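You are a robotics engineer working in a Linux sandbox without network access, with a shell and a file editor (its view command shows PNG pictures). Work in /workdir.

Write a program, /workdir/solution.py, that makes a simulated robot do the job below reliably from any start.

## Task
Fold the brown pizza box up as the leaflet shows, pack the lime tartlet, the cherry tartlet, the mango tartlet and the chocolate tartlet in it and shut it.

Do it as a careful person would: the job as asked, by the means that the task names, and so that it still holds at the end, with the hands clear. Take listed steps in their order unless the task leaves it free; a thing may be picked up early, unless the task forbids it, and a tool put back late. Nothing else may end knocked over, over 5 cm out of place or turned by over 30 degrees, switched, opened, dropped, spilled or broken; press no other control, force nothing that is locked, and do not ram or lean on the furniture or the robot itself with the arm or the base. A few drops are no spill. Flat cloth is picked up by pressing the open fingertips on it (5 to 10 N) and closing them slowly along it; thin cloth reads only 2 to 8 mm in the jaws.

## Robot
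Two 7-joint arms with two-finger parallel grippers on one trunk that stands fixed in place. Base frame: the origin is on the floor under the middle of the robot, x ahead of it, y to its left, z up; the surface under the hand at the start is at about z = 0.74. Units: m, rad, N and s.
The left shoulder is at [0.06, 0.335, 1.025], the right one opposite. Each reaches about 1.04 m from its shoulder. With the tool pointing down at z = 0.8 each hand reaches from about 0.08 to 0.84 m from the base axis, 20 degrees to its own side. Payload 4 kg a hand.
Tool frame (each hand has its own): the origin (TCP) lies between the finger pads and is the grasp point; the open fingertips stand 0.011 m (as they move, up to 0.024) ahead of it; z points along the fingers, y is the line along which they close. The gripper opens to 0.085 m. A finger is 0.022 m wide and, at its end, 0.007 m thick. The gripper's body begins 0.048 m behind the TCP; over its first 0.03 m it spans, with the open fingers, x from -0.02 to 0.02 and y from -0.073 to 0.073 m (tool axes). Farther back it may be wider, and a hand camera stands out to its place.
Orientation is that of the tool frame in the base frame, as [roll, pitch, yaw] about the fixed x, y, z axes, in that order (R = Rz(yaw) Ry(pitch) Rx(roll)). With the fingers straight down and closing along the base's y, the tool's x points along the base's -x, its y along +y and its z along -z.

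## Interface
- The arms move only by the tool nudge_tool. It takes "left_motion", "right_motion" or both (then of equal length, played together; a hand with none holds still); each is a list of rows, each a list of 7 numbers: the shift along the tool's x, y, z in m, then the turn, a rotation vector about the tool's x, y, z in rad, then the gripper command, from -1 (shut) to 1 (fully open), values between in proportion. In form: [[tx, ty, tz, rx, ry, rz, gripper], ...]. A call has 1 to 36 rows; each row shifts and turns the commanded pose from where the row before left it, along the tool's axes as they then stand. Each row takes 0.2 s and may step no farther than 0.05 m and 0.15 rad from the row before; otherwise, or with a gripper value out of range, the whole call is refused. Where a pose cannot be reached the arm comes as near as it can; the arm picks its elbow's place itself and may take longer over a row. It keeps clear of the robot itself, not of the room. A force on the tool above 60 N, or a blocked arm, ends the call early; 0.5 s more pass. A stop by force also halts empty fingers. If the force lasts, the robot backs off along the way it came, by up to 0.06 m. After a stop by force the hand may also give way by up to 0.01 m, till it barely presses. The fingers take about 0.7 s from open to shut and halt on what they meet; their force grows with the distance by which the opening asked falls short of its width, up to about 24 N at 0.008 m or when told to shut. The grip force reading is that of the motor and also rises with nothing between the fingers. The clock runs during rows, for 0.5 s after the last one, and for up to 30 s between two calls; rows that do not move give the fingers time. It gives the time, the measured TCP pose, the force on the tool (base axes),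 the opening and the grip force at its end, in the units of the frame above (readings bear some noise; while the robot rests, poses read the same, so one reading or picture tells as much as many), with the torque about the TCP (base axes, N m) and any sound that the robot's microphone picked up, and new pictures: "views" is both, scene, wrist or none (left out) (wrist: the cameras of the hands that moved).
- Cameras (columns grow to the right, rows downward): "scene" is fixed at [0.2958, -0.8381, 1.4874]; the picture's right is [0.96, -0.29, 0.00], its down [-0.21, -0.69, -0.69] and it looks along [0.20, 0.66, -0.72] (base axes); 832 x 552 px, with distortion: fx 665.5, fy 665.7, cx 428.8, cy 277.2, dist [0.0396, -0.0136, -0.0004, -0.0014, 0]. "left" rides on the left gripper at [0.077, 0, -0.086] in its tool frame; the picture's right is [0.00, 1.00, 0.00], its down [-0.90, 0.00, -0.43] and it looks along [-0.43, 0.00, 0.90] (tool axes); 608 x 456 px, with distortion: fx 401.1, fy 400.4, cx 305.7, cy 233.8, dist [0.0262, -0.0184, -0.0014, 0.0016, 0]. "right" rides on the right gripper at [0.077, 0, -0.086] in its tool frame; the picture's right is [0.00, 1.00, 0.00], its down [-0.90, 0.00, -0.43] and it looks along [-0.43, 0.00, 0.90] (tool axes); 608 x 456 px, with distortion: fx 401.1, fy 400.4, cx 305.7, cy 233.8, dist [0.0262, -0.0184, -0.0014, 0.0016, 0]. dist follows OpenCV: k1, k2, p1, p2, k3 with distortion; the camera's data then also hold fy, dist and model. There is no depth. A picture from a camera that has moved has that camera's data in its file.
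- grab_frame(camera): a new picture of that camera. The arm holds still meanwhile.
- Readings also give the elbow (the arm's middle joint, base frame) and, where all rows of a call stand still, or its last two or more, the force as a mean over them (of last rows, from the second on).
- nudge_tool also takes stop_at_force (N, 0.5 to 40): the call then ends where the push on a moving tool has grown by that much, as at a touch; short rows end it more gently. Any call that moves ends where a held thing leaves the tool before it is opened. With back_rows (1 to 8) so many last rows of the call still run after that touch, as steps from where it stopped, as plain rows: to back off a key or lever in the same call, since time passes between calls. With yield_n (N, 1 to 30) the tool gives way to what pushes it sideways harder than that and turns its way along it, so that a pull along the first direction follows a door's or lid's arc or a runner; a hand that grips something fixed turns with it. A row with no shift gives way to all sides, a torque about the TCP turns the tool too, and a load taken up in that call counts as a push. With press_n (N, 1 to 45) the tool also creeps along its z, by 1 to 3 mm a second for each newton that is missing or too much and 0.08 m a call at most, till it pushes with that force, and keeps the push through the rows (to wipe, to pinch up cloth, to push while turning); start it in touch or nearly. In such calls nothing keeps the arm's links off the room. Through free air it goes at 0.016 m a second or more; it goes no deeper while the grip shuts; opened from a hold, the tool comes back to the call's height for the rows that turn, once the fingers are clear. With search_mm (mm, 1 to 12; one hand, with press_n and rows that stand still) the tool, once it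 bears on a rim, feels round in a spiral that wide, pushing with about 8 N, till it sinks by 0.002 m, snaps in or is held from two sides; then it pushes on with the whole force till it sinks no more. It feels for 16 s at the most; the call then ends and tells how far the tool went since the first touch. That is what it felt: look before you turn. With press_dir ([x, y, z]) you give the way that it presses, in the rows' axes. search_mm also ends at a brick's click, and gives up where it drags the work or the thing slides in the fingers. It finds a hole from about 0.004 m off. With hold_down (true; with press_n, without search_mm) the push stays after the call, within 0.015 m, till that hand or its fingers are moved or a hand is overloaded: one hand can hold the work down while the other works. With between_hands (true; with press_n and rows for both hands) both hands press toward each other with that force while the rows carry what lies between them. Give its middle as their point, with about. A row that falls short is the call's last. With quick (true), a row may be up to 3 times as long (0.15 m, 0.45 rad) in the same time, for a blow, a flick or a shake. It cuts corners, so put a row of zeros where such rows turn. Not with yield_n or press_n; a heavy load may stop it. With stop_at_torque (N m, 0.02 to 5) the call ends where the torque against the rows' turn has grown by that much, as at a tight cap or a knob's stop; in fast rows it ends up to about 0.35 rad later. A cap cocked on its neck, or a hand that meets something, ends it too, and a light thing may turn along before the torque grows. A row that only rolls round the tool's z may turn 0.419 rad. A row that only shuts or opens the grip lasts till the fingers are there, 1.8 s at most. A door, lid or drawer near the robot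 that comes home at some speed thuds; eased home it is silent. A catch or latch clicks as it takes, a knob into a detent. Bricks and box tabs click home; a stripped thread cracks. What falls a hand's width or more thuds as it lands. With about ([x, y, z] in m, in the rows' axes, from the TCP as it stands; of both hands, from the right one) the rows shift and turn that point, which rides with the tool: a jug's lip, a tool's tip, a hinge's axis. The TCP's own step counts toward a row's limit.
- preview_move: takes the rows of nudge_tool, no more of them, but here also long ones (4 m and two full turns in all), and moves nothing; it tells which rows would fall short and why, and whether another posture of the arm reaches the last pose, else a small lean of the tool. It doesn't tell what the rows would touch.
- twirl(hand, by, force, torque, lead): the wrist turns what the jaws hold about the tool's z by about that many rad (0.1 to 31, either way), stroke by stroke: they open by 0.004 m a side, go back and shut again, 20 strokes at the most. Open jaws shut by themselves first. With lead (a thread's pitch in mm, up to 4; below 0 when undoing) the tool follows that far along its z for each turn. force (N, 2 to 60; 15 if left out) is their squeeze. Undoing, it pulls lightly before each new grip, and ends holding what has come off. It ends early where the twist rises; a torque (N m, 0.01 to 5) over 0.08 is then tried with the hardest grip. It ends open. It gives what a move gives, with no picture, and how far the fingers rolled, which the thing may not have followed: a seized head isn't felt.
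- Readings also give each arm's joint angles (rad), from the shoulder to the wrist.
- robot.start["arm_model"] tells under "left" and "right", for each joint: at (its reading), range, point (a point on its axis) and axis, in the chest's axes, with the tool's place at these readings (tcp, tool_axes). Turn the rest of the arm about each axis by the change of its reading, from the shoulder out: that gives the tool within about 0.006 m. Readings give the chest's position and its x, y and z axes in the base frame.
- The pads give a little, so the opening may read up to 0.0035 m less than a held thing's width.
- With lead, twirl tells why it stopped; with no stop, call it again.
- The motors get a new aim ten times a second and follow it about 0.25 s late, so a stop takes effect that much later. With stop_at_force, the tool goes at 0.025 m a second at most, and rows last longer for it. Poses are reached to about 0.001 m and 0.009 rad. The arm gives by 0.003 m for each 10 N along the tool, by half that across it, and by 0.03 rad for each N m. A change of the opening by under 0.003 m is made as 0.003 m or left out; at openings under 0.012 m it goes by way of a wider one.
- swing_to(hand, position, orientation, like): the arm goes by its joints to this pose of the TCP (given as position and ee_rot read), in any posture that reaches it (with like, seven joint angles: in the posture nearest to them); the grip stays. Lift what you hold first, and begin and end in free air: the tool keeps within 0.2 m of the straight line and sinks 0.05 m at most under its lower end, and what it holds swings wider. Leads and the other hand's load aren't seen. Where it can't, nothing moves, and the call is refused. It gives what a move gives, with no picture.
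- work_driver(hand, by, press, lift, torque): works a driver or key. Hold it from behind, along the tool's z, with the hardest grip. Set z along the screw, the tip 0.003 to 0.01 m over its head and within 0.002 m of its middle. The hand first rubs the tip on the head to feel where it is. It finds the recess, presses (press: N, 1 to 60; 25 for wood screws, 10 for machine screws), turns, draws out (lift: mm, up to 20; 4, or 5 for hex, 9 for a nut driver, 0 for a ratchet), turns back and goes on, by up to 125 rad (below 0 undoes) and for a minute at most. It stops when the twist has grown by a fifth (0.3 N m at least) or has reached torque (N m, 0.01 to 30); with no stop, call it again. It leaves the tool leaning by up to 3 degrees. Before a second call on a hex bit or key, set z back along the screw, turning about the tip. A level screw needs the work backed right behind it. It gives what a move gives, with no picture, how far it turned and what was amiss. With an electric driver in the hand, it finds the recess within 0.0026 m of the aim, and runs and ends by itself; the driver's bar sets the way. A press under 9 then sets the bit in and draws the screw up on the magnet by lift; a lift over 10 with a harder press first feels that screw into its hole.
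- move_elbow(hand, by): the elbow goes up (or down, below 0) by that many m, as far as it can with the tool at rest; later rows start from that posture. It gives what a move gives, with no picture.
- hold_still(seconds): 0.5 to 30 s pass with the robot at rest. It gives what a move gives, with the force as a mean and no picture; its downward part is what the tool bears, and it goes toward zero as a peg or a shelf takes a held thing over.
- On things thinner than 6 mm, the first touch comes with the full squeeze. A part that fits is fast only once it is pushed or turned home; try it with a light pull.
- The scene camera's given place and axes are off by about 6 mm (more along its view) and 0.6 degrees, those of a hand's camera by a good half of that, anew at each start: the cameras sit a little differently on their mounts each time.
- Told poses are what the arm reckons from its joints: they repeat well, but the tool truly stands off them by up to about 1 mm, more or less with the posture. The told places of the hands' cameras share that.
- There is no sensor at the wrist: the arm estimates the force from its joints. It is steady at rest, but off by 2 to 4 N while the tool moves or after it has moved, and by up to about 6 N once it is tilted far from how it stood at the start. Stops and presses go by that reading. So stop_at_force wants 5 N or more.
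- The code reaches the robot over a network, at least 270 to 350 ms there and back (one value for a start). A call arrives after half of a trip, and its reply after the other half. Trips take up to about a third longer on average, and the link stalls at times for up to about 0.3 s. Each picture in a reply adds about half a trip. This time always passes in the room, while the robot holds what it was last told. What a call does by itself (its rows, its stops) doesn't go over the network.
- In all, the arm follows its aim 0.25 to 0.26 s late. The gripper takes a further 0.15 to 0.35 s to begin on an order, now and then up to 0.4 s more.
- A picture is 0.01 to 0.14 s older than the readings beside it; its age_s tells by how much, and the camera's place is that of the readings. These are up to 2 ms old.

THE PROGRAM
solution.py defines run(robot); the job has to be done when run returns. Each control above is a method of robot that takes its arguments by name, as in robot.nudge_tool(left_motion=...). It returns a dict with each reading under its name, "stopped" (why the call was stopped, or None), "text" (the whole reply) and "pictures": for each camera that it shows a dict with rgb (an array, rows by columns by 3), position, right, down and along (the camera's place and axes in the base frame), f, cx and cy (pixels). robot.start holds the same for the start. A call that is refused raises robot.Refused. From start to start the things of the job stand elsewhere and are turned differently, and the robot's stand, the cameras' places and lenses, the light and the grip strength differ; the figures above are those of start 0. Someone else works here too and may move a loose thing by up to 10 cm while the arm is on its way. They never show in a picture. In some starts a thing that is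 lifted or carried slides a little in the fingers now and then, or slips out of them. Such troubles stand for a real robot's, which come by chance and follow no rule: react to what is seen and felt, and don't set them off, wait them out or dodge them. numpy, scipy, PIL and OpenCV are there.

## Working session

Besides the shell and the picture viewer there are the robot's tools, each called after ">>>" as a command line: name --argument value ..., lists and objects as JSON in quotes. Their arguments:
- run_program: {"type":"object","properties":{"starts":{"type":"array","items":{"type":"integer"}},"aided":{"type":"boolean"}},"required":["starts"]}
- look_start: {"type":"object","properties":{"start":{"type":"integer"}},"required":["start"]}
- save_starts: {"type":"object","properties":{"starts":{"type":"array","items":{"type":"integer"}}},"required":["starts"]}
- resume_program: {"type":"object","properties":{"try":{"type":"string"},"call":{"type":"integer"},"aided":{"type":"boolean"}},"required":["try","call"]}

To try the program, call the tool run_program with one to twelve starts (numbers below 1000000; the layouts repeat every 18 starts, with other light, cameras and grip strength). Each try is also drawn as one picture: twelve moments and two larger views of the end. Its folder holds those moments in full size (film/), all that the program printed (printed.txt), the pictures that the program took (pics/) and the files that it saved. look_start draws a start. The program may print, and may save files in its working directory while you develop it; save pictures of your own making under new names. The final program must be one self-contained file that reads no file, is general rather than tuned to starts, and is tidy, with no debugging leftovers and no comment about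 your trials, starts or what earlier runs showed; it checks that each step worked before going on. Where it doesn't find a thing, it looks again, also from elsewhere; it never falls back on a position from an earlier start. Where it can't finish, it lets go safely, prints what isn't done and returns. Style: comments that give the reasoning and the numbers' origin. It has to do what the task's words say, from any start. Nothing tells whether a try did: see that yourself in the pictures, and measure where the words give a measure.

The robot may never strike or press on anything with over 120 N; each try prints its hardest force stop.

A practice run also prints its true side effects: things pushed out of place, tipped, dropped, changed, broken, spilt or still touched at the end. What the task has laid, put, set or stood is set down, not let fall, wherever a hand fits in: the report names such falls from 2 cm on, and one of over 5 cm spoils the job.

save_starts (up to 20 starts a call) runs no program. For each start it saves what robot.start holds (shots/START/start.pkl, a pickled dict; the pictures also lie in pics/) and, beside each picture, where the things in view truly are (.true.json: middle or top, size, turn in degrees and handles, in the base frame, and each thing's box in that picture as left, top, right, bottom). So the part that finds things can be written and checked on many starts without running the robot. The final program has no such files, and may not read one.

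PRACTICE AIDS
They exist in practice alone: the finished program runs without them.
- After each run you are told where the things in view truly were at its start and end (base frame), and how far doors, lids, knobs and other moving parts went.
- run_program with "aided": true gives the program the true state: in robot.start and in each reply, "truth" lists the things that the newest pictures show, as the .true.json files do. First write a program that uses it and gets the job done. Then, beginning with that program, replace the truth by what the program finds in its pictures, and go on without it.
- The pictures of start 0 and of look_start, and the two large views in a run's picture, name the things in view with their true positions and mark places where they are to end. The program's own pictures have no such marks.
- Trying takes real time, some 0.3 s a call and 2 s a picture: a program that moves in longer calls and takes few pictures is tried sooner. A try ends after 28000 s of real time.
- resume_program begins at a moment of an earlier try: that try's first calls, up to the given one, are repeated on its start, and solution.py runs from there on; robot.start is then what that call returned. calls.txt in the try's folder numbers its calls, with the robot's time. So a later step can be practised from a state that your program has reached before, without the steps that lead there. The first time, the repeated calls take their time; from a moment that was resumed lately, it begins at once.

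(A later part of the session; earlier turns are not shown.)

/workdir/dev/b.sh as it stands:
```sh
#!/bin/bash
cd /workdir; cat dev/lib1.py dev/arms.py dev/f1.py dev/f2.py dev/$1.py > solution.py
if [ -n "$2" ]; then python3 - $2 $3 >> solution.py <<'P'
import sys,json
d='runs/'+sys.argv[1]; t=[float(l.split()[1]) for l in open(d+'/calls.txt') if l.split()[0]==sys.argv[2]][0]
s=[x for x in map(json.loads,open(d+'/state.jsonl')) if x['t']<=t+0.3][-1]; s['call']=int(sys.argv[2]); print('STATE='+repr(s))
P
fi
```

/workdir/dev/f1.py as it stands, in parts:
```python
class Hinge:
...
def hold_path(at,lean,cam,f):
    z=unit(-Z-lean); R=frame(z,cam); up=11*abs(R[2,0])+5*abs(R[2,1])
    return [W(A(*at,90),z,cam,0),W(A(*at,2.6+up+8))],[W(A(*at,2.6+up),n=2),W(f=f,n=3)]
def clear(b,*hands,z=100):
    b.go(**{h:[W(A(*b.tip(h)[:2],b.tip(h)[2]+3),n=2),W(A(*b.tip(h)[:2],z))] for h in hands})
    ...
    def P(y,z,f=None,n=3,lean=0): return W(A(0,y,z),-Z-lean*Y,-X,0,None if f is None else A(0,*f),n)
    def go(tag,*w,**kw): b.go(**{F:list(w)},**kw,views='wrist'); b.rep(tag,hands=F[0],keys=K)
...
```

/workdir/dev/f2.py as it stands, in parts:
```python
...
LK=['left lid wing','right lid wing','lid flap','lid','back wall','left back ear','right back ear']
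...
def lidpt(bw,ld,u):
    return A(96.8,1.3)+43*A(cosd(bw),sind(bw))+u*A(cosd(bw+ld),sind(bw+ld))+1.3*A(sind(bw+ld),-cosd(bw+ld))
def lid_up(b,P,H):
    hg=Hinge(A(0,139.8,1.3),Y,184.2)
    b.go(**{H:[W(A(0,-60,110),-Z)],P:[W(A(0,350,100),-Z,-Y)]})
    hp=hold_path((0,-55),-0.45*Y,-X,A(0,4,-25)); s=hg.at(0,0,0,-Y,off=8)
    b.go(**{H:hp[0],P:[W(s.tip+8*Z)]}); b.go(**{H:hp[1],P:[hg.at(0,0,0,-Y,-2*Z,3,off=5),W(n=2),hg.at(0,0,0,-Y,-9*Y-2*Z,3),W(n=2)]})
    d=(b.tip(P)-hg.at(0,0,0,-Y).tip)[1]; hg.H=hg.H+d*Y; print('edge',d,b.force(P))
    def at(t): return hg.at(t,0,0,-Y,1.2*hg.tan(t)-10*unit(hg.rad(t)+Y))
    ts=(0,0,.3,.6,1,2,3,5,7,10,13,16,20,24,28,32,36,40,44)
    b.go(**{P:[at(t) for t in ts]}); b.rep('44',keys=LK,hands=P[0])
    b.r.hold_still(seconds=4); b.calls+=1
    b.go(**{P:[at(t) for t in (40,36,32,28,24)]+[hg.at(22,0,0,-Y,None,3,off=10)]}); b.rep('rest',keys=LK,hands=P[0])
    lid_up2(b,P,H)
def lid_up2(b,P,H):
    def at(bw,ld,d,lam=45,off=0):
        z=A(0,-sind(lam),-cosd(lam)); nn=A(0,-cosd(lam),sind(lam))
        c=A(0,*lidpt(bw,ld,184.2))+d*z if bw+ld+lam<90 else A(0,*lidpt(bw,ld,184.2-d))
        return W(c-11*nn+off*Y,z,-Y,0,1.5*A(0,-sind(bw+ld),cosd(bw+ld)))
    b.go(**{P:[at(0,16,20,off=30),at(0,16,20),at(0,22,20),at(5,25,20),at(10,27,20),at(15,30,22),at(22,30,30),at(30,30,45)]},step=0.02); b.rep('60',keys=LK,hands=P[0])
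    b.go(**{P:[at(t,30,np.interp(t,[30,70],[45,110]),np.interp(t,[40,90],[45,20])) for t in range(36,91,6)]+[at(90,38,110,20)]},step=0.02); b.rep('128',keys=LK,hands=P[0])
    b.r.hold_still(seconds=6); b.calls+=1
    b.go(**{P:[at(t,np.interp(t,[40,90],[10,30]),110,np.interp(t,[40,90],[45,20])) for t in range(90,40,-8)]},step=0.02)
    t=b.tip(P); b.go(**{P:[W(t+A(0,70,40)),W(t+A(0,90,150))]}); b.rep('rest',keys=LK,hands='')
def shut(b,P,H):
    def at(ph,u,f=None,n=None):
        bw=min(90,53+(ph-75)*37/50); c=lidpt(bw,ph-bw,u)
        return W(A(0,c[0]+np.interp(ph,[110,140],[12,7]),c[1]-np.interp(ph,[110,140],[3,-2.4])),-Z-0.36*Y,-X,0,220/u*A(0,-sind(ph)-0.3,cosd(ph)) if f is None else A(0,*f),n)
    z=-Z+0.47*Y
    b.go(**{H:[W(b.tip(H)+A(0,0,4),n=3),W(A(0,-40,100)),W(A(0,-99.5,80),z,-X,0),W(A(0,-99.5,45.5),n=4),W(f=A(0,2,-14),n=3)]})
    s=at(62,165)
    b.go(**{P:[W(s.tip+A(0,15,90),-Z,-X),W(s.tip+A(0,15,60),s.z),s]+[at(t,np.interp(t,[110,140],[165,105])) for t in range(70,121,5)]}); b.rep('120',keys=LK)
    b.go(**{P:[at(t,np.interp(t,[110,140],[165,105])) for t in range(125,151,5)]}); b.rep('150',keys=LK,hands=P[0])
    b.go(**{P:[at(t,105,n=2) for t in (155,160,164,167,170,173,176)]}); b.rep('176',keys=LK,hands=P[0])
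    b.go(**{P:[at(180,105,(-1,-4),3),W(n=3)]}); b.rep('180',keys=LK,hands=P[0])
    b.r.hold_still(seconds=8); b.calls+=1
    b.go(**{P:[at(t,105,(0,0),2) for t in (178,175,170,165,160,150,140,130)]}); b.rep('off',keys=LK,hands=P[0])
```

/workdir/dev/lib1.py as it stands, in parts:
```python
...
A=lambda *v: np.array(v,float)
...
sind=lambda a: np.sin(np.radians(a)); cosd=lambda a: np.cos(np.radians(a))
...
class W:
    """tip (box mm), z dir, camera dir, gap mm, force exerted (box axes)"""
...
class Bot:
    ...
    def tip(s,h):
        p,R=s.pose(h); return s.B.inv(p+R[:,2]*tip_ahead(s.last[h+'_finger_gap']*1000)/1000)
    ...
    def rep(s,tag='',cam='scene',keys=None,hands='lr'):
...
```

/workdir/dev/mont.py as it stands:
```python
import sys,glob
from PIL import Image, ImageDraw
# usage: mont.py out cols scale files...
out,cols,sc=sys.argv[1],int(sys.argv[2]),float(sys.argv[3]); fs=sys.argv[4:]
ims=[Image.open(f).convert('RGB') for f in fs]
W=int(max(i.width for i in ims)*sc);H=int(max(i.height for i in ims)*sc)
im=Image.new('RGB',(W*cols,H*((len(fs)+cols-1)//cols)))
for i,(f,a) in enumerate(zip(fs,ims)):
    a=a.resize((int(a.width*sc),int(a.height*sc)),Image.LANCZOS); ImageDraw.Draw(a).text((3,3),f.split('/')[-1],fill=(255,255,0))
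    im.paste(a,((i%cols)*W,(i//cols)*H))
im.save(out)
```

>>> resume_program --try "048_start1" --call 130 --aided true

```text
start 1: the program ran to its end; ended at 473 s after 28 calls; force stops 0; side effects: none; picture: runs/051_start1/film.png
truly, at the start (base frame, m): brown pizza box middle [0.507, -0.097, 0.741], turned 6.0 degrees; lime tartlet middle [0.431, 0.328, 0.755], turned 153.0 degrees; brown pizza box inside top [0.507, -0.095, 0.743], turned 6.0 degrees; cherry tartlet middle [0.34, -0.35, 0.755], turned 63.0 degrees; mango tartlet middle [0.617, 0.35, 0.755], turned -73.0 degrees; chocolate tartlet middle [0.653, -0.421, 0.755], turned 80.0 degrees; brown pizza box front wall middle [0.52, -0.215, 0.741], turned to -0.0 degrees (shut 90.0, open 0.0); brown pizza box wall top middle [0.522, -0.239, 0.741], turned to 0.0 degrees (shut 90.0, open 0.0); brown pizza box inner wall middle [0.525, -0.264, 0.741], turned to 0.0 degrees (shut 90.0, open 0.0); brown pizza box left front ear middle [0.407, -0.228, 0.741], turned to -0.0 degrees (shut 90.0, open 0.0); brown pizza box right front ear middle [0.632, -0.205, 0.741], turned to -0.0 degrees (shut 90.0, open 0.0); brown pizza box left side middle [0.395, -0.109, 0.741], turned to 0.0 degrees (shut 90.0, open 0.0); brown pizza box right side middle [0.62, -0.085, 0.741], turned to 0.0 degrees (shut 90.0, open 0.0); brown pizza box lid middle [0.483, 0.133, 0.741], turned to 0.0 degrees (shut 90.0, open 0.0); brown pizza box left lid wing middle [0.38, 0.125, 0.741], turned to 0.0 degrees (shut 90.0, open 0.0); brown pizza box lid flap middle [0.472, 0.241, 0.741], turned to 0.0 degrees (shut 90.0, open 0.0)
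truly, at the end (base frame, m): brown pizza box middle [0.504, -0.101, 0.741], turned 6.0 degrees; lime tartlet middle [0.431, 0.328, 0.755], turned 153.0 degrees; brown pizza box inside top [0.504, -0.099, 0.743], turned 6.0 degrees; cherry tartlet middle [0.34, -0.35, 0.755], turned 63.0 degrees; mango tartlet middle [0.617, 0.35, 0.755], turned -73.0 degrees; chocolate tartlet middle [0.653, -0.421, 0.755], turned 80.0 degrees; brown pizza box wall top middle [0.515, -0.194, 0.784], turned to 93.1 degrees (shut 90.0, open 0.0); brown pizza box front wall middle [0.515, -0.197, 0.763], turned to 89.3 degrees (shut 90.0, open 0.0); brown pizza box inner wall middle [0.514, -0.19, 0.763], turned to 85.9 degrees (shut 90.0, open 0.0); brown pizza box lid middle [0.485, 0.074, 0.83], turned to 61.0 degrees (shut 90.0, open 0.0); brown pizza box right back ear middle [0.561, -0.004, 0.763], turned to 97.1 degrees (shut 90.0, open 0.0); brown pizza box left side middle [0.413, -0.111, 0.763], turned to 89.8 degrees (shut 90.0, open 0.0); brown pizza box left back ear middle [0.427, -0.019, 0.763], turned to 97.3 degrees (shut 90.0, open 0.0); brown pizza box right side middle [0.595, -0.091, 0.763], turned to 89.8 degrees (shut 90.0, open 0.0); brown pizza box right lid wing middle [0.571, 0.069, 0.839], turned to 94.5 degrees (shut 90.0, open 0.0); brown pizza box left lid wing middle [0.401, 0.05, 0.839], turned to 93.7 degrees (shut 90.0, open 0.0)
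truly, parts that move: brown pizza box front wall turns from 90 (shut) to 0 (open) degrees: -0 at the start, -0 to 90.7 on the way, 89.3 at the end; brown pizza box wall top turns from 90 (shut) to 0 (open) degrees: 0 at the start, 0 to 94 on the way, 93.1 at the end; brown pizza box inner wall turns from 90 (shut) to 0 (open) degrees: 0 at the start, 0 to 98.1 on the way, 85.9 at the end; brown pizza box left front ear turns from 90 (shut) to 0 (open) degrees: -0 at the start, -0 to -0 on the way, -0 at the end; brown pizza box right front ear turns from 90 (shut) to 0 (open) degrees: -0 at the start, -0 to -0 on the way, -0 at the end; brown pizza box left side turns from 90 (shut) to 0 (open) degrees: 0 at the start, 0 to 89.8 on the way, 89.8 at the end; brown pizza box right side turns from 90 (shut) to 0 (open) degrees: 0 at the start, 0 to 89.8 on the way, 89.8 at the end; brown pizza box lid turns from 90 (shut) to 0 (open) degrees: 0 at the start, 0 to 115.1 on the way, 61 at the end
edge -0.813214392473526 [-0.6 -6.9 -1.6]
[134] 44 |l [ -1.3 280.9 129.1] F[ 1.5 -4.6 -2.5] lf=93.1 lid=43.7 llw=93.6 rlw=94.5 lbe=82.9 bw=0.8 box[-0.1 -0.2] 7.0
[137] rest |l [ -1.1 331.8  69. ] F[1.4 2.  2.3] lf=93.1 lid=18.2 llw=93.6 rlw=94.5 lbe=82.9 bw=-0.0 box[-0.1 -0.2] 7.0
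[139] 60 |l [ -1.  211.8 135.3] F[-1.8 -1.4  2.3] lf=93.1 lid=52.1 rlw=94.5 llw=93.6 lbe=82.9 bw=12.1 box[-0.1 -0.2] 7.0
[141] 128 |l [-1.3 61.7 99.2] F[ 0.3 -1.3  0.7] lid=114.6 lf=93.1 llw=102.1 rlw=102.5 bw=20.3 lbe=163.5 box[-0.1 -0.2] 7.0
[145] rest lf=93.1 lbe=97.4 bw=5.9 lid=62.4 llw=93.7 rlw=94.5 box[-0.1 -0.2] 7.0
[148] 120 |l [ -0.9  37.7 168.3] F[-0.1 -0.5  1.7] |r [  -2.5 -101.3   39. ] F[-0.5  1.1  0.2] lf=93.1 lid=61.0 rlw=94.5 llw=93.7 lbe=97.3 bw=5.5 box[-0.9  1.9] 6.0
[150] 150 |l [-1.5 13.5 99. ] F[0.  1.9 1.6] lbe=97.3 bw=5.5 lid=61.0 rlw=94.5 llw=93.7 lf=93.1 box[-0.9  1.9] 6.0
[152] 176 |l [-1.5 -0.5 53.9] F[-0.8  1.5  2.3] lbe=97.3 bw=5.5 lid=61.0 rlw=94.5 llw=93.7 lf=93.1 box[-0.9  1.9] 6.0
[154] 180 |l [-2.1 -0.2 45.7] F[-0.7  0.7  1.5] lbe=97.3 bw=5.5 lid=61.0 llw=93.7 rlw=94.5 lf=93.1 box[-0.9  1.9] 6.0
[157] off |l [ -0.9  39.5 127.3] F[-0.9  0.9  2.4] lid=61.0 lbe=97.3 rlw=94.5 llw=93.7 lf=93.1 bw=5.5 box[-0.9  1.9] 6.0
```

```bash
cd /workdir; python3 - <<'P'
s=open('dev/f2.py').read()
a=s.index('def lid_up(b'); e=s.index('def shut(')
new='''def lid_up(b,P,H):
    hp=hold_path((0,-55),-0.45*Y,-X,A(0,-5,-25))
    b.go(**{H:[W(A(0,-60,110),-Z)]+hp[0],P:[W(A(0,322.5,100),-Z,-X,30)]})
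    b.go(**{H:hp[1],P:[W(A(0,322.5,9)),W(gap=0,n=6)]}); b.rep('pinch',keys=LK,hands=P[0])
    def at(bw,pull=6):
        ld=min(10,0.7*bw); ph=bw+ld; lam=0.7*ph; a=A(0,-sind(lam),cosd(lam))
        c=A(0,*lidpt(bw,ld,182.9))+1.3*A(0,-sind(ph),cosd(ph))
        return W(c+7.7*a,-a,-X,0,pull*A(0,cosd(ph),sind(ph))+1.2*min(1,bw/15)*A(0,-sind(ph),cosd(ph)))
    b.go(**{P:[at(t) for t in (0,0,1,*range(3,52,3))]}); b.rep('top',keys=LK,hands=P[0])
    b.r.hold_still(seconds=4); b.calls+=1
    b.go(**{P:[at(t,2) for t in range(48,20,-3)]}); b.rep('back',keys=LK,hands=P[0])
    w=at(21,0)
    b.go(**{P:[W(gap=30,n=5),W(w.tip-45*w.z),W(w.tip+A(0,70,40),-Z,-X,0)]}); b.rep('rest',keys=LK,hands=P[0])
    lid_up2(b,P,H)
def lid_up2(b,P,H):
    def at(bw,ld,d,lam=45,off=0):
        z=A(0,-sind(lam),-cosd(lam)); nn=A(0,-cosd(lam),sind(lam))
        c=A(0,*lidpt(bw,ld,184.2))+d*z-12.5*nn if bw+ld+lam<90 else A(0,*lidpt(bw,ld,184.2-d))-np.interp(bw+ld+lam,[90,130],[12.5,7])*nn
        return W(c+off*Y,z,-X,0,1.5*A(0,-sind(bw+ld),cosd(bw+ld)))
    b.go(**{P:[at(18,0,20,off=40),at(18,0,20),at(22,4,20),at(27,7,20),at(35,9,22),at(42,10,25),at(50,10,25)]},step=0.02); b.rep('60',keys=LK,hands=P[0])
    b.go(**{P:[at(t,12,np.interp(t,[65,90],[25,60]),np.interp(t,[66,90],[45,30])) for t in range(54,91,6)]},step=0.02); b.rep('102',keys=LK,hands=P[0])
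    b.go(**{P:[at(90,t,60,30) for t in (18,24,30)]},step=0.02); b.rep('120',keys=LK,hands=P[0])
    b.r.hold_still(seconds=6); b.calls+=1
    b.go(**{P:[at(t,np.interp(t,[40,90],[5,20]),np.interp(t,[65,90],[25,60]),np.interp(t,[66,90],[45,30])) for t in range(90,40,-8)]},step=0.02)
    t=b.tip(P); b.go(**{P:[W(t+A(0,70,40)),W(t+A(0,90,120))]}); b.rep('rest',keys=LK,hands='')
'''
s=s[:a]+new+s[e:]
s=s.replace("bw=min(90,53+(ph-75)*37/50); c=lidpt(bw,ph-bw,u)","bw=min(90,50+(ph-55)*40/50); c=lidpt(bw,ph-bw,u)").replace("s=at(62,165)","s=at(52,165)").replace("for t in range(70,121,5)","for t in range(55,121,5)")
open('dev/f2.py','w').write(s)
P
dev/b.sh e26 048_start1 130
```

```text
(no output)
```

>>> resume_program --try "048_start1" --call 130 --aided true

```text
start 1: the program ran to its end; ended at 458 s after 25 calls; force stops 1, the hardest at 79 N; side effects: pie box roll is still touched; pie box lid is still touched; picture: runs/052_start1/film.png
truly, at the start (base frame, m): brown pizza box middle [0.507, -0.097, 0.741], turned 6.0 degrees; lime tartlet middle [0.431, 0.328, 0.755], turned 153.0 degrees; brown pizza box inside top [0.507, -0.095, 0.743], turned 6.0 degrees; cherry tartlet middle [0.34, -0.35, 0.755], turned 63.0 degrees; mango tartlet middle [0.617, 0.35, 0.755], turned -73.0 degrees; chocolate tartlet middle [0.653, -0.421, 0.755], turned 80.0 degrees; brown pizza box front wall middle [0.52, -0.215, 0.741], turned to -0.0 degrees (shut 90.0, open 0.0); brown pizza box wall top middle [0.522, -0.239, 0.741], turned to 0.0 degrees (shut 90.0, open 0.0); brown pizza box inner wall middle [0.525, -0.264, 0.741], turned to 0.0 degrees (shut 90.0, open 0.0); brown pizza box left front ear middle [0.407, -0.228, 0.741],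 turned to -0.0 degrees (shut 90.0, open 0.0); brown pizza box right front ear middle [0.632, -0.205, 0.741], turned to -0.0 degrees (shut 90.0, open 0.0); brown pizza box left side middle [0.395, -0.109, 0.741], turned to 0.0 degrees (shut 90.0, open 0.0); brown pizza box right side middle [0.62, -0.085, 0.741], turned to 0.0 degrees (shut 90.0, open 0.0); brown pizza box lid middle [0.483, 0.133, 0.741], turned to 0.0 degrees (shut 90.0, open 0.0); brown pizza box left lid wing middle [0.38, 0.125, 0.741], turned to 0.0 degrees (shut 90.0, open 0.0); brown pizza box lid flap middle [0.472, 0.241, 0.741], turned to 0.0 degrees (shut 90.0, open 0.0)
truly, at the end (base frame, m): brown pizza box middle [0.508, -0.111, 0.741], turned 6.0 degrees; lime tartlet middle [0.431, 0.328, 0.755], turned 153.0 degrees; brown pizza box inside top [0.508, -0.109, 0.743], turned 6.0 degrees; cherry tartlet middle [0.34, -0.35, 0.755], turned 63.0 degrees; mango tartlet middle [0.617, 0.35, 0.755], turned -73.0 degrees; chocolate tartlet middle [0.653, -0.421, 0.755], turned 80.0 degrees; brown pizza box wall top middle [0.518, -0.203, 0.784], turned to 93.5 degrees (shut 90.0, open 0.0); brown pizza box lid flap middle [0.508, -0.104, 0.922], turned to 83.4 degrees (shut 90.0, open 0.0); brown pizza box front wall middle [0.519, -0.207, 0.763], turned to 89.9 degrees (shut 90.0, open 0.0); brown pizza box inner wall middle [0.518, -0.2, 0.763], turned to 85.5 degrees (shut 90.0, open 0.0); brown pizza box lid middle [0.501, -0.039, 0.853], turned to 69.4 degrees (shut 90.0, open 0.0); brown pizza box right lid wing middle [0.586, -0.045, 0.847], turned to 98.8 degrees (shut 90.0, open 0.0); brown pizza box left lid wing middle [0.418, -0.063, 0.847], turned to 98.4 degrees (shut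 90.0, open 0.0); brown pizza box left side middle [0.418, -0.121, 0.763], turned to 91.8 degrees (shut 90.0, open 0.0); brown pizza box right side middle [0.599, -0.101, 0.763], turned to 91.8 degrees (shut 90.0, open 0.0); brown pizza box back wall middle [0.497, -0.002, 0.759], turned to 53.5 degrees (shut 90.0, open 0.0)
truly, parts that move: brown pizza box front wall turns from 90 (shut) to 0 (open) degrees: -0 at the start, -0 to 90.6 on the way, 89.9 at the end; brown pizza box wall top turns from 90 (shut) to 0 (open) degrees: 0 at the start, 0 to 95.3 on the way, 93.5 at the end; brown pizza box inner wall turns from 90 (shut) to 0 (open) degrees: 0 at the start, 0 to 97.3 on the way, 85.5 at the end; brown pizza box left front ear turns from 90 (shut) to 0 (open) degrees: -0 at the start, -0 to -0 on the way, -0 at the end; brown pizza box right front ear turns from 90 (shut) to 0 (open) degrees: -0 at the start, -0 to -0 on the way, -0 at the end; brown pizza box left side turns from 90 (shut) to 0 (open) degrees: 0 at the start, 0 to 91.8 on the way, 91.8 at the end; brown pizza box right side turns from 90 (shut) to 0 (open) degrees: 0 at the start, 0 to 91.8 on the way, 91.8 at the end; brown pizza box lid turns from 90 (shut) to 0 (open) degrees: 0 at the start, -0.3 to 71.9 on the way, 69.4 at the end
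[132] pinch |l [ -1.5 322.2   9.3] F[1.3 1.9 0.4] lf=90.4 lid=-0.3 llw=93.6 rlw=94.5 lbe=82.9 bw=-1.1 box[-0.1 -0.2] 7.0
[134] top |l [ -0.9 208.2 203.9] F[ 1.9 -1.5  1. ] lf=69.0 lid=31.5 llw=93.6 rlw=94.5 lbe=83.7 bw=29.0 box[ 0.9 -0.3] 7.0
[137] back |l [ -1.  291.6 120.4] F[-3.9  0.2  1.3] lf=81.3 lid=14.2 llw=93.6 rlw=94.5 lbe=83.2 bw=13.8 box[ 0.8 -1.3] 7.0
[139] rest |l [ -1.8 360.5 159.4] F[0.2 1.5 0.2] lf=81.3 lbe=83.1 bw=7.8 lid=10.9 llw=93.6 rlw=94.5 box[ 0.8 -1.3] 7.0
[141] 60 |l [ -1.2 211.3 166.2] F[-1.4 -0.8  1.7] lf=81.3 lid=31.6 llw=93.6 rlw=94.5 lbe=83.5 bw=28.1 box[ 0.8 -1.3] 7.0
[143] 102 |l [ -1.3  78.  162.1] F[-0.8 -0.6  3. ] lf=81.3 lid=68.5 llw=93.6 rlw=94.5 bw=43.1 lbe=85.8 box[ 0.8 -1.3] 7.0
[145] 120 |l [ -0.5  43.3 152.4] F[ 1.1 -3.  -3.9] lf=81.3 lid=71.8 llw=96.0 rlw=96.3 bw=53.2 lbe=132.3 box[ 0.8 -1.3] 7.0
[149] rest lf=81.3 lbe=83.1 bw=24.4 lid=35.5 rlw=94.5 llw=93.7 box[ 0.8 -1.3] 7.0
[152] 120 |l [  0.9  38.3 182. ] F[ -0.1 -11.2 -17.3] |r [  -1.  -101.9   43.3] F[-0.9  3.  -8.9] lf=83.4 lid=71.5 rlw=95.1 llw=93.9 bw=49.0 lbe=94.7 box[ 1.4 -4.4] 6.0
  STOP stopped in row 4 (left hand): the force on the tool passed its limit a
[154] limit |l [  6.2  31.2 172.3] F[ 0.1 -6.2 -2.7] |r [   0.9 -106.2   44.2] F[-1.   2.7 -3.1] lf=83.4 lid=69.5 rlw=98.7 llw=98.3 ls=91.8 bw=53.3 lbe=108.9 box[ 1.9 -8.5] 6.0
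quit
```

```bash
cd /workdir; python3 - <<'P'
s=open('dev/f2.py').read()
a=s.index('def shut(')
new='''def onlid(bw,ld,u,lam,fn=None,ft=0,n=None):
    ph=bw+ld; z=A(0,-sind(lam),-cosd(lam)); nn=A(0,-cosd(lam),sind(lam)); div=ph+lam-90
    N=A(0,-sind(ph),cosd(ph)); T=A(0,cosd(ph),sind(ph))
    fn=220/(u+30) if fn is None else fn
    return W(A(0,*lidpt(bw,ld,u))-np.interp(div,[0,35,80,100],[12.5,7,7,-7])*nn,z,-X,0,fn*(N+ft*T),n)
def lid_up3(b,P,H):
    b.go(**{P:[onlid(28,32,160,45),onlid(30,32,160,65),onlid(31,32,110,65),onlid(33,30,60,63),onlid(40,30,45,57)]},step=0.02); b.rep('70',keys=LK,hands=P[0])
    L=lambda t: np.interp(t,[40,90],[57,20])
    b.go(**{P:[onlid(t,29,45,L(t)) for t in range(45,91,5)]+[onlid(90,35,45,20,6,0.4,3)]},step=0.02); b.rep('120',keys=LK,hands=P[0])
    b.r.hold_still(seconds=6); b.calls+=1
    b.go(**{P:[onlid(t,np.interp(t,[45,90],[15,30]),45,L(t-12),0) for t in range(90,44,-5)]},step=0.02)
    t=b.tip(P); b.go(**{P:[W(t+A(0,100,40)),W(t+A(0,130,140))]}); b.rep('rest',keys=LK,hands='')
def shut(b,P,H):
    z=-Z+0.47*Y
    b.go(**{H:[W(b.tip(H)+A(0,0,4),n=3),W(A(0,-60,100)),W(A(0,-99.5,80),z,-X,0),W(A(0,-99.5,45.5),n=4),W(f=A(0,2,-14),n=3)]})
    L=lambda t: np.interp(t,[50,90],[57,20]); s=onlid(48,18,45,57,0)
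    b.go(**{P:[W(s.tip+A(0,100,40),s.z),s]+[onlid(t,np.interp(t,[50,90],[19,32]),45,L(t)) for t in range(50,91,5)]},step=0.02); b.rep('122',keys=LK)
    at=lambda ld,n=None,fn=None: onlid(90,ld,np.interp(ld,[32,90],[45,90]),20,fn,0.5,n)
    b.go(**{P:[at(t) for t in range(35,61,3)]}); b.rep('150',keys=LK,hands=P[0])
    b.go(**{P:[at(t) for t in range(62,79,2)]}); b.rep('168',keys=LK,hands=P[0])
    b.go(**{P:[at(t,2) for t in range(80,91,2)]}); b.rep('180',keys=LK,hands=P[0])
    b.go(**{P:[onlid(90,90,140,20,4,0.5,6),onlid(90,90,140,20,10,0.3,3),W(n=3)]}); b.rep('press',keys=LK,hands=P[0])
    b.r.hold_still(seconds=8); b.calls+=1
    b.go(**{P:[onlid(90,t,140,20,0,0,2) for t in (88,85,80,75,70,60,50)]}); b.rep('off',keys=LK,hands=P[0])
'''
open('dev/f2.py','w').write(s[:a]+new)
P
cat > dev/e27.py <<'E'
def main(robot):
    b=Bot(robot); P='left'; H='right'
    lid_up3(b,P,H); shut(b,P,H)
E
dev/b.sh e27 052_start1 141
```

```text
(no output)
```

>>> resume_program --try "052_start1" --call 141 --aided true

```text
start 1: the program ran to its end; ended at 482 s after 22 calls; force stops 0; side effects: pie box front is still touched; pie box roll is still touched; pie box lid is still touched; picture: runs/053_start1/film.png
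truly, at the start (base frame, m): brown pizza box middle [0.507, -0.097, 0.741], turned 6.0 degrees; lime tartlet middle [0.431, 0.328, 0.755], turned 153.0 degrees; brown pizza box inside top [0.507, -0.095, 0.743], turned 6.0 degrees; cherry tartlet middle [0.34, -0.35, 0.755], turned 63.0 degrees; mango tartlet middle [0.617, 0.35, 0.755], turned -73.0 degrees; chocolate tartlet middle [0.653, -0.421, 0.755], turned 80.0 degrees; brown pizza box front wall middle [0.52, -0.215, 0.741], turned to -0.0 degrees (shut 90.0, open 0.0); brown pizza box wall top middle [0.522, -0.239, 0.741], turned to 0.0 degrees (shut 90.0, open 0.0); brown pizza box inner wall middle [0.525, -0.264, 0.741], turned to 0.0 degrees (shut 90.0, open 0.0); brown pizza box left front ear middle [0.407, -0.228, 0.741], turned to -0.0 degrees (shut 90.0, open 0.0); brown pizza box right front ear middle [0.632, -0.205, 0.741], turned to -0.0 degrees (shut 90.0, open 0.0); brown pizza box left side middle [0.395, -0.109, 0.741], turned to 0.0 degrees (shut 90.0, open 0.0); brown pizza box right side middle [0.62, -0.085, 0.741], turned to 0.0 degrees (shut 90.0, open 0.0); brown pizza box lid middle [0.483, 0.133, 0.741], turned to 0.0 degrees (shut 90.0, open 0.0); brown pizza box left lid wing middle [0.38, 0.125, 0.741], turned to 0.0 degrees (shut 90.0, open 0.0); brown pizza box lid flap middle [0.472, 0.241, 0.741], turned to 0.0 degrees (shut 90.0, open 0.0)
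truly, at the end (base frame, m): brown pizza box middle [0.506, -0.109, 0.741], turned 7.0 degrees; lime tartlet middle [0.431, 0.328, 0.755], turned 153.0 degrees; brown pizza box inside top [0.506, -0.107, 0.743], turned 7.0 degrees; cherry tartlet middle [0.34, -0.35, 0.755], turned 63.0 degrees; mango tartlet middle [0.617, 0.35, 0.755], turned -73.0 degrees; chocolate tartlet middle [0.653, -0.421, 0.755], turned 80.0 degrees; brown pizza box wall top middle [0.517, -0.201, 0.784], turned to 93.9 degrees (shut 90.0, open 0.0); brown pizza box front wall middle [0.517, -0.205, 0.763], turned to 90.6 degrees (shut 90.0, open 0.0); brown pizza box inner wall middle [0.517, -0.198, 0.763], turned to 85.2 degrees (shut 90.0, open 0.0); brown pizza box lid middle [0.502, -0.074, 0.843], turned to 62.1 degrees (shut 90.0, open 0.0); brown pizza box lid flap middle [0.511, -0.153, 0.888], turned to 92.3 degrees (shut 90.0, open 0.0); brown pizza box left lid wing middle [0.418, -0.097, 0.832], turned to 93.4 degrees (shut 90.0, open 0.0); brown pizza box right lid wing middle [0.589, -0.076, 0.832], turned to 94.3 degrees (shut 90.0, open 0.0); brown pizza box left side middle [0.415, -0.12, 0.763], turned to 89.7 degrees (shut 90.0, open 0.0); brown pizza box right side middle [0.597, -0.098, 0.763], turned to 89.7 degrees (shut 90.0, open 0.0); brown pizza box back wall middle [0.494, -0.009, 0.763], turned to 77.7 degrees (shut 90.0, open 0.0)
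truly, parts that move: brown pizza box front wall turns from 90 (shut) to 0 (open) degrees: -0 at the start, -0 to 90.6 on the way, 90.6 at the end; brown pizza box wall top turns from 90 (shut) to 0 (open) degrees: 0 at the start, 0 to 95.3 on the way, 93.9 at the end; brown pizza box inner wall turns from 90 (shut) to 0 (open) degrees: 0 at the start, 0 to 97.3 on the way, 85.2 at the end; brown pizza box left front ear turns from 90 (shut) to 0 (open) degrees: -0 at the start, -0 to -0 on the way, -0 at the end; brown pizza box right front ear turns from 90 (shut) to 0 (open) degrees: -0 at the start, -0 to -0 on the way, -0 at the end; brown pizza box left side turns from 90 (shut) to 0 (open) degrees: 0 at the start, 0 to 89.8 on the way, 89.7 at the end; brown pizza box right side turns from 90 (shut) to 0 (open) degrees: 0 at the start, 0 to 89.8 on the way, 89.7 at the end; brown pizza box lid turns from 90 (shut) to 0 (open) degrees: 0 at the start, -0.3 to 77.3 on the way, 62.1 at the end
[142] 70 |l [ -1.9 148.7  65.3] F[-1.4 -3.   3.3] lid=29.3 bw=36.3 llw=93.6 rlw=94.5 lbe=85.0 lf=81.3 box[ 0.8 -1.3] 7.0
[144] 120 |l [-1.7 76.7 80. ] F[-0.1 -0.4 -0.3] lid=32.0 bw=90.6 lbe=90.1 llw=93.6 rlw=94.5 lf=81.3 box[ 0.8 -1.3] 7.0
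[148] rest lf=81.3 lid=14.6 lbe=85.8 bw=43.0 llw=93.6 rlw=94.5 box[ 0.8 -1.3] 7.0
[151] 122 |l [-1.2 80.  80.6] F[-0.7 -0.2  1.8] |r [  -1.  -101.3   43.7] F[-1.8  2.1 -9.9] lid=25.7 bw=90.6 llw=93.6 rlw=94.5 lbe=90.0 lf=81.3 box[ 0.5 -3.3] 7.0
[153] 150 |l [-0.8 46.2 77. ] F[-2.   0.   3.1] lid=56.0 lf=81.3 bw=90.6 llw=93.6 rlw=94.5 lbe=90.0 box[ 0.5 -3.3] 7.0
[155] 168 |l [-0.7 13.  63.2] F[-0.6  1.6 -0.2] lf=89.8 lid=76.9 bw=90.5 llw=93.5 rlw=94.5 lbe=90.0 box[ 0.5 -3.3] 7.0
[157] 180 |l [ 1.2  6.1 61.8] F[  4.7 -13.6 -25.6] lf=92.3 lid=77.3 rlw=94.4 llw=93.5 bw=91.5 lbe=110.6 box[ 1.3 -5.4] 6.0
[159] press |l [  8.2 -38.3  68.3] F[ -1.  -29.2 -40.6] lf=92.7 lid=77.0 rlw=94.4 llw=93.5 bw=91.8 lbe=117.0 box[  3.4 -13.7] 5.0
[162] off |l [ -0.9  -2.7 132.6] F[-1.3 -0.2  1.3] lid=62.1 lf=92.3 llw=93.5 rlw=94.4 bw=77.7 lbe=88.6 box[ 0.2 -6.3] 7.0
```

```bash
cd /workdir; cat > dev/e28.py <<'E'
def main(robot):
    b=Bot(robot); P='left'; H='right'
    b.go(**{P:[onlid(90,74,80,20,2,0,2),onlid(82,82,80,20,2,-0.3,4),onlid(82,85,80,20,2,-0.3,2),onlid(82,88,80,20,2,-0.3,2),onlid(82,91,80,20,2,-0.3,2)]}); b.rep('173',keys=LK,hands=P[0])
    b.go(**{P:[onlid(90,85,80,20,3,0.3,4),onlid(90,88,80,20,3,0.3,2),onlid(90,90,80,20,3,0.3,2),W(n=2)]}); b.rep('180',keys=LK,hands=P[0])
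    b.go(**{P:[onlid(90,90,150,20,2,0.5,8),onlid(90,90,150,20,12,0.1,3),W(n=3)]},views='both'); b.rep('press',keys=LK,hands=P[0])
    b.r.hold_still(seconds=8); b.calls+=1
    b.go(**{P:[onlid(90,t,140,20,0,0,2) for t in (88,85,80,75,70,60,50)]}); b.rep('off',keys=LK,hands=P[0])
    clear(b,H,z=150); b.rep('end',keys=LK)
E
dev/b.sh e28 053_start1 155
```

```text
(no output)
```

>>> resume_program --try "053_start1" --call 155 --aided true

```text
start 1: the program ran to its end; ended at 488 s after 11 calls; force stops 0; side effects: pie box lid is still touched; picture: runs/054_start1/film.png
truly, at the start (base frame, m): brown pizza box middle [0.507, -0.097, 0.741], turned 6.0 degrees; lime tartlet middle [0.431, 0.328, 0.755], turned 153.0 degrees; brown pizza box inside top [0.507, -0.095, 0.743], turned 6.0 degrees; cherry tartlet middle [0.34, -0.35, 0.755], turned 63.0 degrees; mango tartlet middle [0.617, 0.35, 0.755], turned -73.0 degrees; chocolate tartlet middle [0.653, -0.421, 0.755], turned 80.0 degrees; brown pizza box front wall middle [0.52, -0.215, 0.741], turned to -0.0 degrees (shut 90.0, open 0.0); brown pizza box wall top middle [0.522, -0.239, 0.741], turned to 0.0 degrees (shut 90.0, open 0.0); brown pizza box inner wall middle [0.525, -0.264, 0.741], turned to 0.0 degrees (shut 90.0, open 0.0); brown pizza box left front ear middle [0.407, -0.228, 0.741], turned to -0.0 degrees (shut 90.0, open 0.0); brown pizza box right front ear middle [0.632, -0.205, 0.741], turned to -0.0 degrees (shut 90.0, open 0.0); brown pizza box left side middle [0.395, -0.109, 0.741], turned to 0.0 degrees (shut 90.0, open 0.0); brown pizza box right side middle [0.62, -0.085, 0.741], turned to 0.0 degrees (shut 90.0, open 0.0); brown pizza box lid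 middle [0.483, 0.133, 0.741], turned to 0.0 degrees (shut 90.0, open 0.0); brown pizza box left lid wing middle [0.38, 0.125, 0.741], turned to 0.0 degrees (shut 90.0, open 0.0); brown pizza box lid flap middle [0.472, 0.241, 0.741], turned to 0.0 degrees (shut 90.0, open 0.0)
truly, at the end (base frame, m): brown pizza box middle [0.505, -0.108, 0.741], turned 7.0 degrees; brown pizza box inside top [0.504, -0.106, 0.743], turned 7.0 degrees; cherry tartlet middle [0.34, -0.35, 0.755], turned 63.0 degrees; chocolate tartlet middle [0.653, -0.421, 0.755], turned 80.0 degrees; brown pizza box lid flap middle [0.511, -0.153, 0.887], turned to 91.6 degrees (shut 90.0, open 0.0); brown pizza box lid middle [0.5, -0.073, 0.842], turned to 62.2 degrees (shut 90.0, open 0.0); brown pizza box left lid wing middle [0.417, -0.097, 0.831], turned to 93.5 degrees (shut 90.0, open 0.0); brown pizza box wall top middle [0.517, -0.201, 0.784], turned to 93.6 degrees (shut 90.0, open 0.0); brown pizza box front wall middle [0.517, -0.204, 0.763], turned to 89.3 degrees (shut 90.0, open 0.0); brown pizza box inner wall middle [0.516, -0.197, 0.763], turned to 85.5 degrees (shut 90.0, open 0.0); brown pizza box right side middle [0.596, -0.096, 0.763], turned to 89.8 degrees (shut 90.0, open 0.0); brown pizza box back wall middle [0.492, -0.007, 0.763], turned to 78.1 degrees (shut 90.0, open 0.0); brown pizza box left side middle [0.414, -0.119, 0.763], turned to 89.8 degrees (shut 90.0, open 0.0); brown pizza box left front ear middle [0.453, -0.209, 0.763], turned to 89.5 degrees (shut 90.0, open 0.0); brown pizza box left back ear middle [0.426, -0.023, 0.763], turned to 88.7 degrees (shut 90.0, open 0.0); box leaflet middle [0.819, -0.1, 0.873], turned -81.0 degrees
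truly, parts that move: brown pizza box front wall turns from 90 (shut) to 0 (open) degrees: -0 at the start, -0 to 90.6 on the way, 89.3 at the end; brown pizza box wall top turns from 90 (shut) to 0 (open) degrees: 0 at the start, 0 to 95.3 on the way, 93.6 at the end; brown pizza box inner wall turns from 90 (shut) to 0 (open) degrees: 0 at the start, 0 to 85.5 on the way, 85.5 at the end; brown pizza box left front ear turns from 90 (shut) to 0 (open) degrees: -0 at the start, -0 to 89.5 on the way, 89.5 at the end; brown pizza box right front ear turns from 90 (shut) to 0 (open) degrees: -0 at the start, -0 to -0 on the way, -0 at the end; brown pizza box left side turns from 90 (shut) to 0 (open) degrees: 0 at the start, 0 to 89.8 on the way, 89.8 at the end; brown pizza box right side turns from 90 (shut) to 0 (open) degrees: 0 at the start, 0 to 89.8 on the way, 89.8 at the end; brown pizza box lid turns from 90 (shut) to 0 (open) degrees: 0 at the start, 0 to 78.3 on the way, 62.2 at the end
[156] 173 |l [-0.5 20.  59.7] F[ 0.7 -3.2 -7.3] lf=89.8 lid=78.3 bw=90.6 llw=93.5 rlw=94.4 rbe=90.1 box[ 0.5 -3.3] 7.0
[158] 180 |l [ 0.9 15.6 60.1] F[  2.3 -15.3 -24.4] lf=90.8 lid=77.4 bw=91.5 rlw=94.4 llw=93.5 rbe=109.3 box[ 0.5 -3.3] 7.0
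[160] press |l [  8.8 -47.3  70.5] F[ -0.8 -29.  -42.7] lf=92.7 lid=77.0 bw=91.8 rbe=116.9 box[  2.5 -12.6] 6.0
[163] off |l [ -0.5  -3.3 132.7] F[-1.8 -0.4  1.4] lf=91.6 lid=62.2 llw=93.5 bw=78.0 rbe=88.7 box[-0.7 -5.2] 7.0
[165] end |l [ -0.5  -3.3 132.6] F[-1.5  0.2  1.5] |r [  -1.2 -104.9  151. ] F[-0.5  0.6 -0.3] lf=91.6 lid=62.2 bw=78.1 rbe=88.7 box[-0.7 -5.2] 7.0
```

```bash
cd /workdir; ls runs/054_start1/pics; python3 dev/mont.py /tmp/m.png 2 1.0 runs/054_start1/pics/*156*scene.png runs/054_start1/pics/*159*right.png 2>&1 | tail -1
```

```text
208_scene.json
208_scene.png
210_scene.json
210_scene.png
211_left.json
211_left.png
211_scene.json
211_scene.png
212_scene.json
212_scene.png
215_scene.json
215_scene.png
217_scene.json
217_scene.png
FileNotFoundError: [Errno 2] No such file or directory: 'runs/054_start1/pics/*156*scene.png'
```

View /workdir/runs/054_start1/film.png

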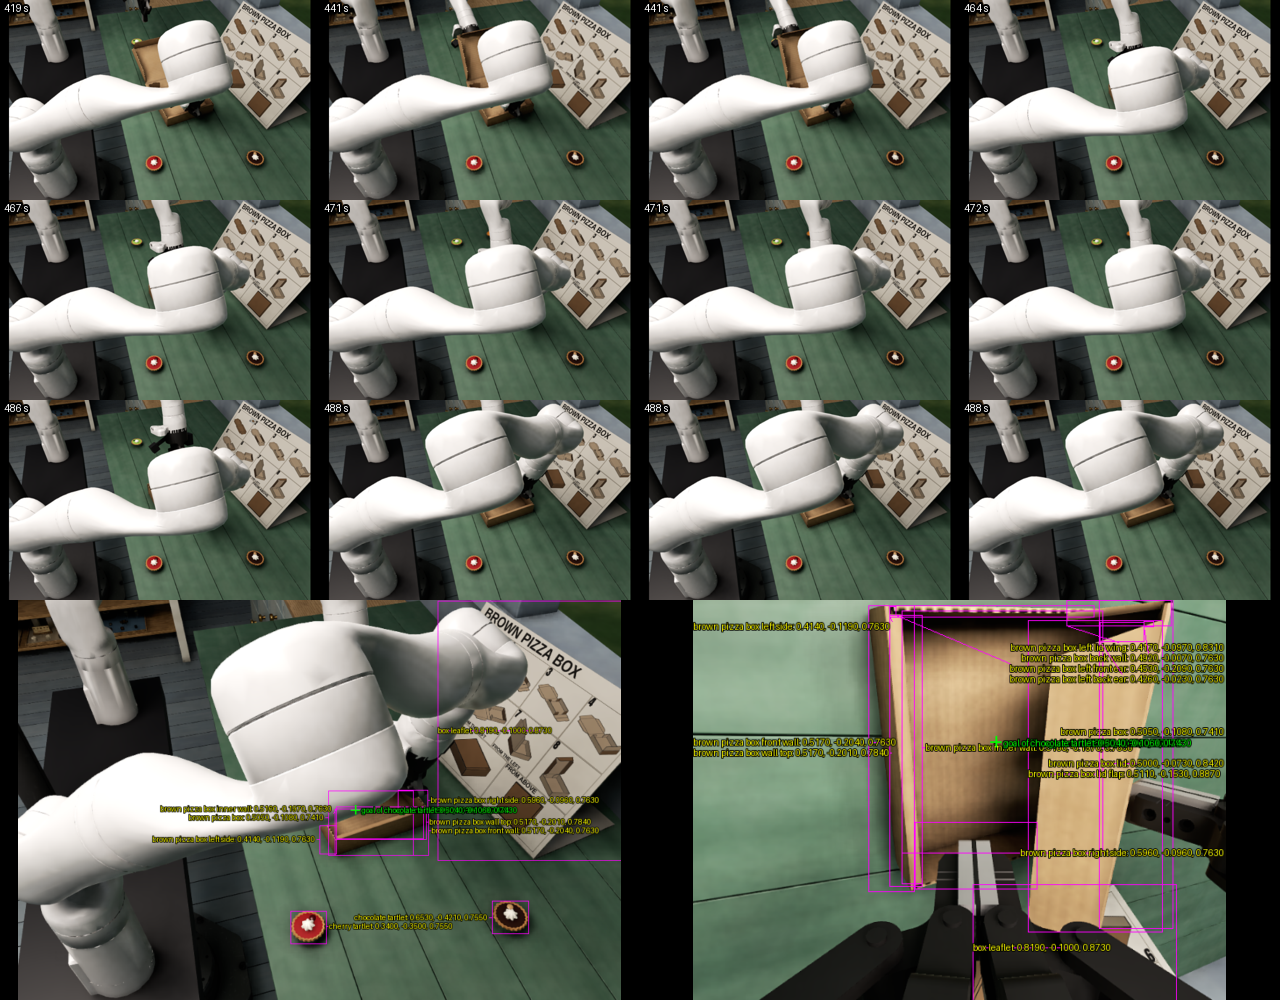

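```bash
cd /workdir; cat > dev/e28.py <<'E'
def main(robot):
    b=Bot(robot); P='left'; H='right'
    b.B.c=b.B(0.5,-3.3,0)
    at=lambda ld,n=None,fn=None: onlid(90,ld,np.interp(ld,[32,90],[45,90]),20,fn,0.3,n)
    b.go(**{P:[at(t) for t in range(60,67,2)]})
    b.go(**{H:[W(A(0,-99,52),n=3),W(A(0,-92,53),-Z+0.6*Y),W(A(0,-92,49),f=A(0,0,-8),n=3)]}); b.rep('h',keys=LK)
    b.go(**{P:[at(t,2) for t in range(68,83,2)]}); b.rep('172',keys=LK)
    b.go(**{H:[W(A(0,-95,54),n=3),W(A(0,-125,60))]}); b.rep('away',keys=LK)
    b.go(**{P:[at(t,2) for t in range(84,91,2)]}); b.rep('180',keys=LK,hands=P[0])
    b.go(**{P:[onlid(90,90,150,20,2,0.5,8),onlid(90,90,150,20,12,0.1,3),W(n=3)]},views='both'); b.rep('press',keys=LK,hands=P[0])
    b.r.hold_still(seconds=8); b.calls+=1
    b.go(**{P:[onlid(90,t,140,20,0,0,2) for t in (88,85,80,75,70,60,50)]}); b.rep('off',keys=LK,hands=P[0])
    clear(b,H,z=150); b.rep('end',keys=LK)
E
dev/b.sh e28 053_start1 153
```

```text
(no output)
```

>>> resume_program --try "053_start1" --call 153 --aided true

```text
start 1: the program ran to its end; ended at 491 s after 16 calls; force stops 0; side effects: pie box lid is still touched; picture: runs/055_start1/film.png
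truly, at the start (base frame, m): brown pizza box middle [0.507, -0.097, 0.741], turned 6.0 degrees; lime tartlet middle [0.431, 0.328, 0.755], turned 153.0 degrees; brown pizza box inside top [0.507, -0.095, 0.743], turned 6.0 degrees; cherry tartlet middle [0.34, -0.35, 0.755], turned 63.0 degrees; mango tartlet middle [0.617, 0.35, 0.755], turned -73.0 degrees; chocolate tartlet middle [0.653, -0.421, 0.755], turned 80.0 degrees; brown pizza box front wall middle [0.52, -0.215, 0.741], turned to -0.0 degrees (shut 90.0, open 0.0); brown pizza box wall top middle [0.522, -0.239, 0.741], turned to 0.0 degrees (shut 90.0, open 0.0); brown pizza box inner wall middle [0.525, -0.264, 0.741], turned to 0.0 degrees (shut 90.0, open 0.0); brown pizza box left front ear middle [0.407, -0.228, 0.741], turned to -0.0 degrees (shut 90.0, open 0.0); brown pizza box right front ear middle [0.632, -0.205, 0.741], turned to -0.0 degrees (shut 90.0, open 0.0); brown pizza box left side middle [0.395, -0.109, 0.741], turned to 0.0 degrees (shut 90.0, open 0.0); brown pizza box right side middle [0.62, -0.085, 0.741], turned to 0.0 degrees (shut 90.0, open 0.0); brown pizza box lid middle [0.483, 0.133, 0.741], turned to 0.0 degrees (shut 90.0, open 0.0); brown pizza box left lid wing middle [0.38, 0.125, 0.741], turned to 0.0 degrees (shut 90.0, open 0.0); brown pizza box lid flap middle [0.472, 0.241, 0.741], turned to 0.0 degrees (shut 90.0, open 0.0)
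truly, at the end (base frame, m): brown pizza box middle [0.51, -0.151, 0.741], turned 7.0 degrees; lime tartlet middle [0.431, 0.328, 0.755], turned 153.0 degrees; brown pizza box inside top [0.51, -0.149, 0.743], turned 7.0 degrees; cherry tartlet middle [0.34, -0.35, 0.755], turned 63.0 degrees; chocolate tartlet middle [0.653, -0.421, 0.755], turned 80.0 degrees; brown pizza box lid middle [0.504, -0.097, 0.853], turned to 61.1 degrees (shut 90.0, open 0.0); brown pizza box lid flap middle [0.512, -0.167, 0.913], turned to 89.8 degrees (shut 90.0, open 0.0); brown pizza box right lid wing middle [0.591, -0.101, 0.844], turned to 94.4 degrees (shut 90.0, open 0.0); brown pizza box left lid wing middle [0.42, -0.121, 0.844], turned to 93.5 degrees (shut 90.0, open 0.0); brown pizza box wall top middle [0.521, -0.244, 0.784], turned to 93.6 degrees (shut 90.0, open 0.0); brown pizza box back wall middle [0.498, -0.047, 0.762], turned to 68.0 degrees (shut 90.0, open 0.0); brown pizza box front wall middle [0.522, -0.247, 0.763], turned to 89.3 degrees (shut 90.0, open 0.0); brown pizza box inner wall middle [0.521, -0.24, 0.763], turned to 85.4 degrees (shut 90.0, open 0.0); brown pizza box right back ear middle [0.566, -0.05, 0.763], turned to 88.0 degrees (shut 90.0, open 0.0); brown pizza box left back ear middle [0.433, -0.065, 0.763], turned to 87.9 degrees (shut 90.0, open 0.0); brown pizza box left front ear middle [0.457, -0.251, 0.763], turned to 89.5 degrees (shut 90.0, open 0.0)
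truly, parts that move: brown pizza box front wall turns from 90 (shut) to 0 (open) degrees: -0 at the start, -0 to 90 on the way, 89.3 at the end; brown pizza box wall top turns from 90 (shut) to 0 (open) degrees: 0 at the start, 0 to 95.3 on the way, 93.6 at the end; brown pizza box inner wall turns from 90 (shut) to 0 (open) degrees: 0 at the start, 0 to 85.4 on the way, 85.4 at the end; brown pizza box left front ear turns from 90 (shut) to 0 (open) degrees: -0 at the start, -0 to 89.5 on the way, 89.5 at the end; brown pizza box right front ear turns from 90 (shut) to 0 (open) degrees: -0 at the start, -0 to -0 on the way, -0 at the end; brown pizza box left side turns from 90 (shut) to 0 (open) degrees: 0 at the start, 0 to 89.8 on the way, 89.7 at the end; brown pizza box right side turns from 90 (shut) to 0 (open) degrees: 0 at the start, 0 to 89.8 on the way, 89.7 at the end; brown pizza box lid turns from 90 (shut) to 0 (open) degrees: 0 at the start, 0 to 92.1 on the way, 61.1 at the end
[155] h |l [-0.6 33.7 73.4] F[-0.3  0.1  0.7] |r [ -0.5 -94.5  46.6] F[-2.3  2.3 -3.6] lid=65.5 lf=81.3 bw=90.6 rlw=94.5 llw=93.5 rbe=90.0 box[0. 0.] 7.0
[157] 172 |l [-0.3  8.5 62. ] F[-0.3 -5.6 -4.7] |r [ -1.1 -95.2  45.6] F[-1.   3.3 -0.6] lf=92.7 lid=78.8 rlw=94.4 llw=93.5 bw=90.6 box[0. 0.] 7.0
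[159] away |l [ 0.2  6.9 62.1] F[-2.2 -2.1 -3.5] |r [  -0.3 -126.6   61.1] F[-0.4 -0.8  0.4] lid=78.8 lf=92.8 rlw=94.4 llw=93.5 bw=90.6 rbe=90.1 box[-0.1 -1. ] 7.0
[161] 180 |l [ 1.5  0.9 61.9] F[  1.3  -9.7 -22. ] lid=78.8 lf=93.1 rlw=94.4 llw=93.5 bw=90.7 rbe=90.2 box[ 1.2 -7.2] 7.0
[163] press |l [ -2.  -59.2  42.6] F[-0.1  0.8 -1.9] lid=92.0 lf=92.6 llw=93.5 bw=90.1 rbe=89.6 box[ -1.1 -44.2] 7.0
[166] off |l [ -0.1  -3.  132.9] F[-0.8  1.2  2. ] lf=89.8 lid=88.5 llw=93.5 bw=86.6 rbe=89.3 box[ -1.1 -44.2] 7.0
[168] end |l [  0.1  -3.1 133.4] F[-1.3  1.3  1.2] |r [  -0.5 -129.3  151.6] F[-1.2  1.   0.3] lid=61.1 lf=89.8 bw=68.0 rbe=88.0 box[ -1.2 -45.1] 7.0
```

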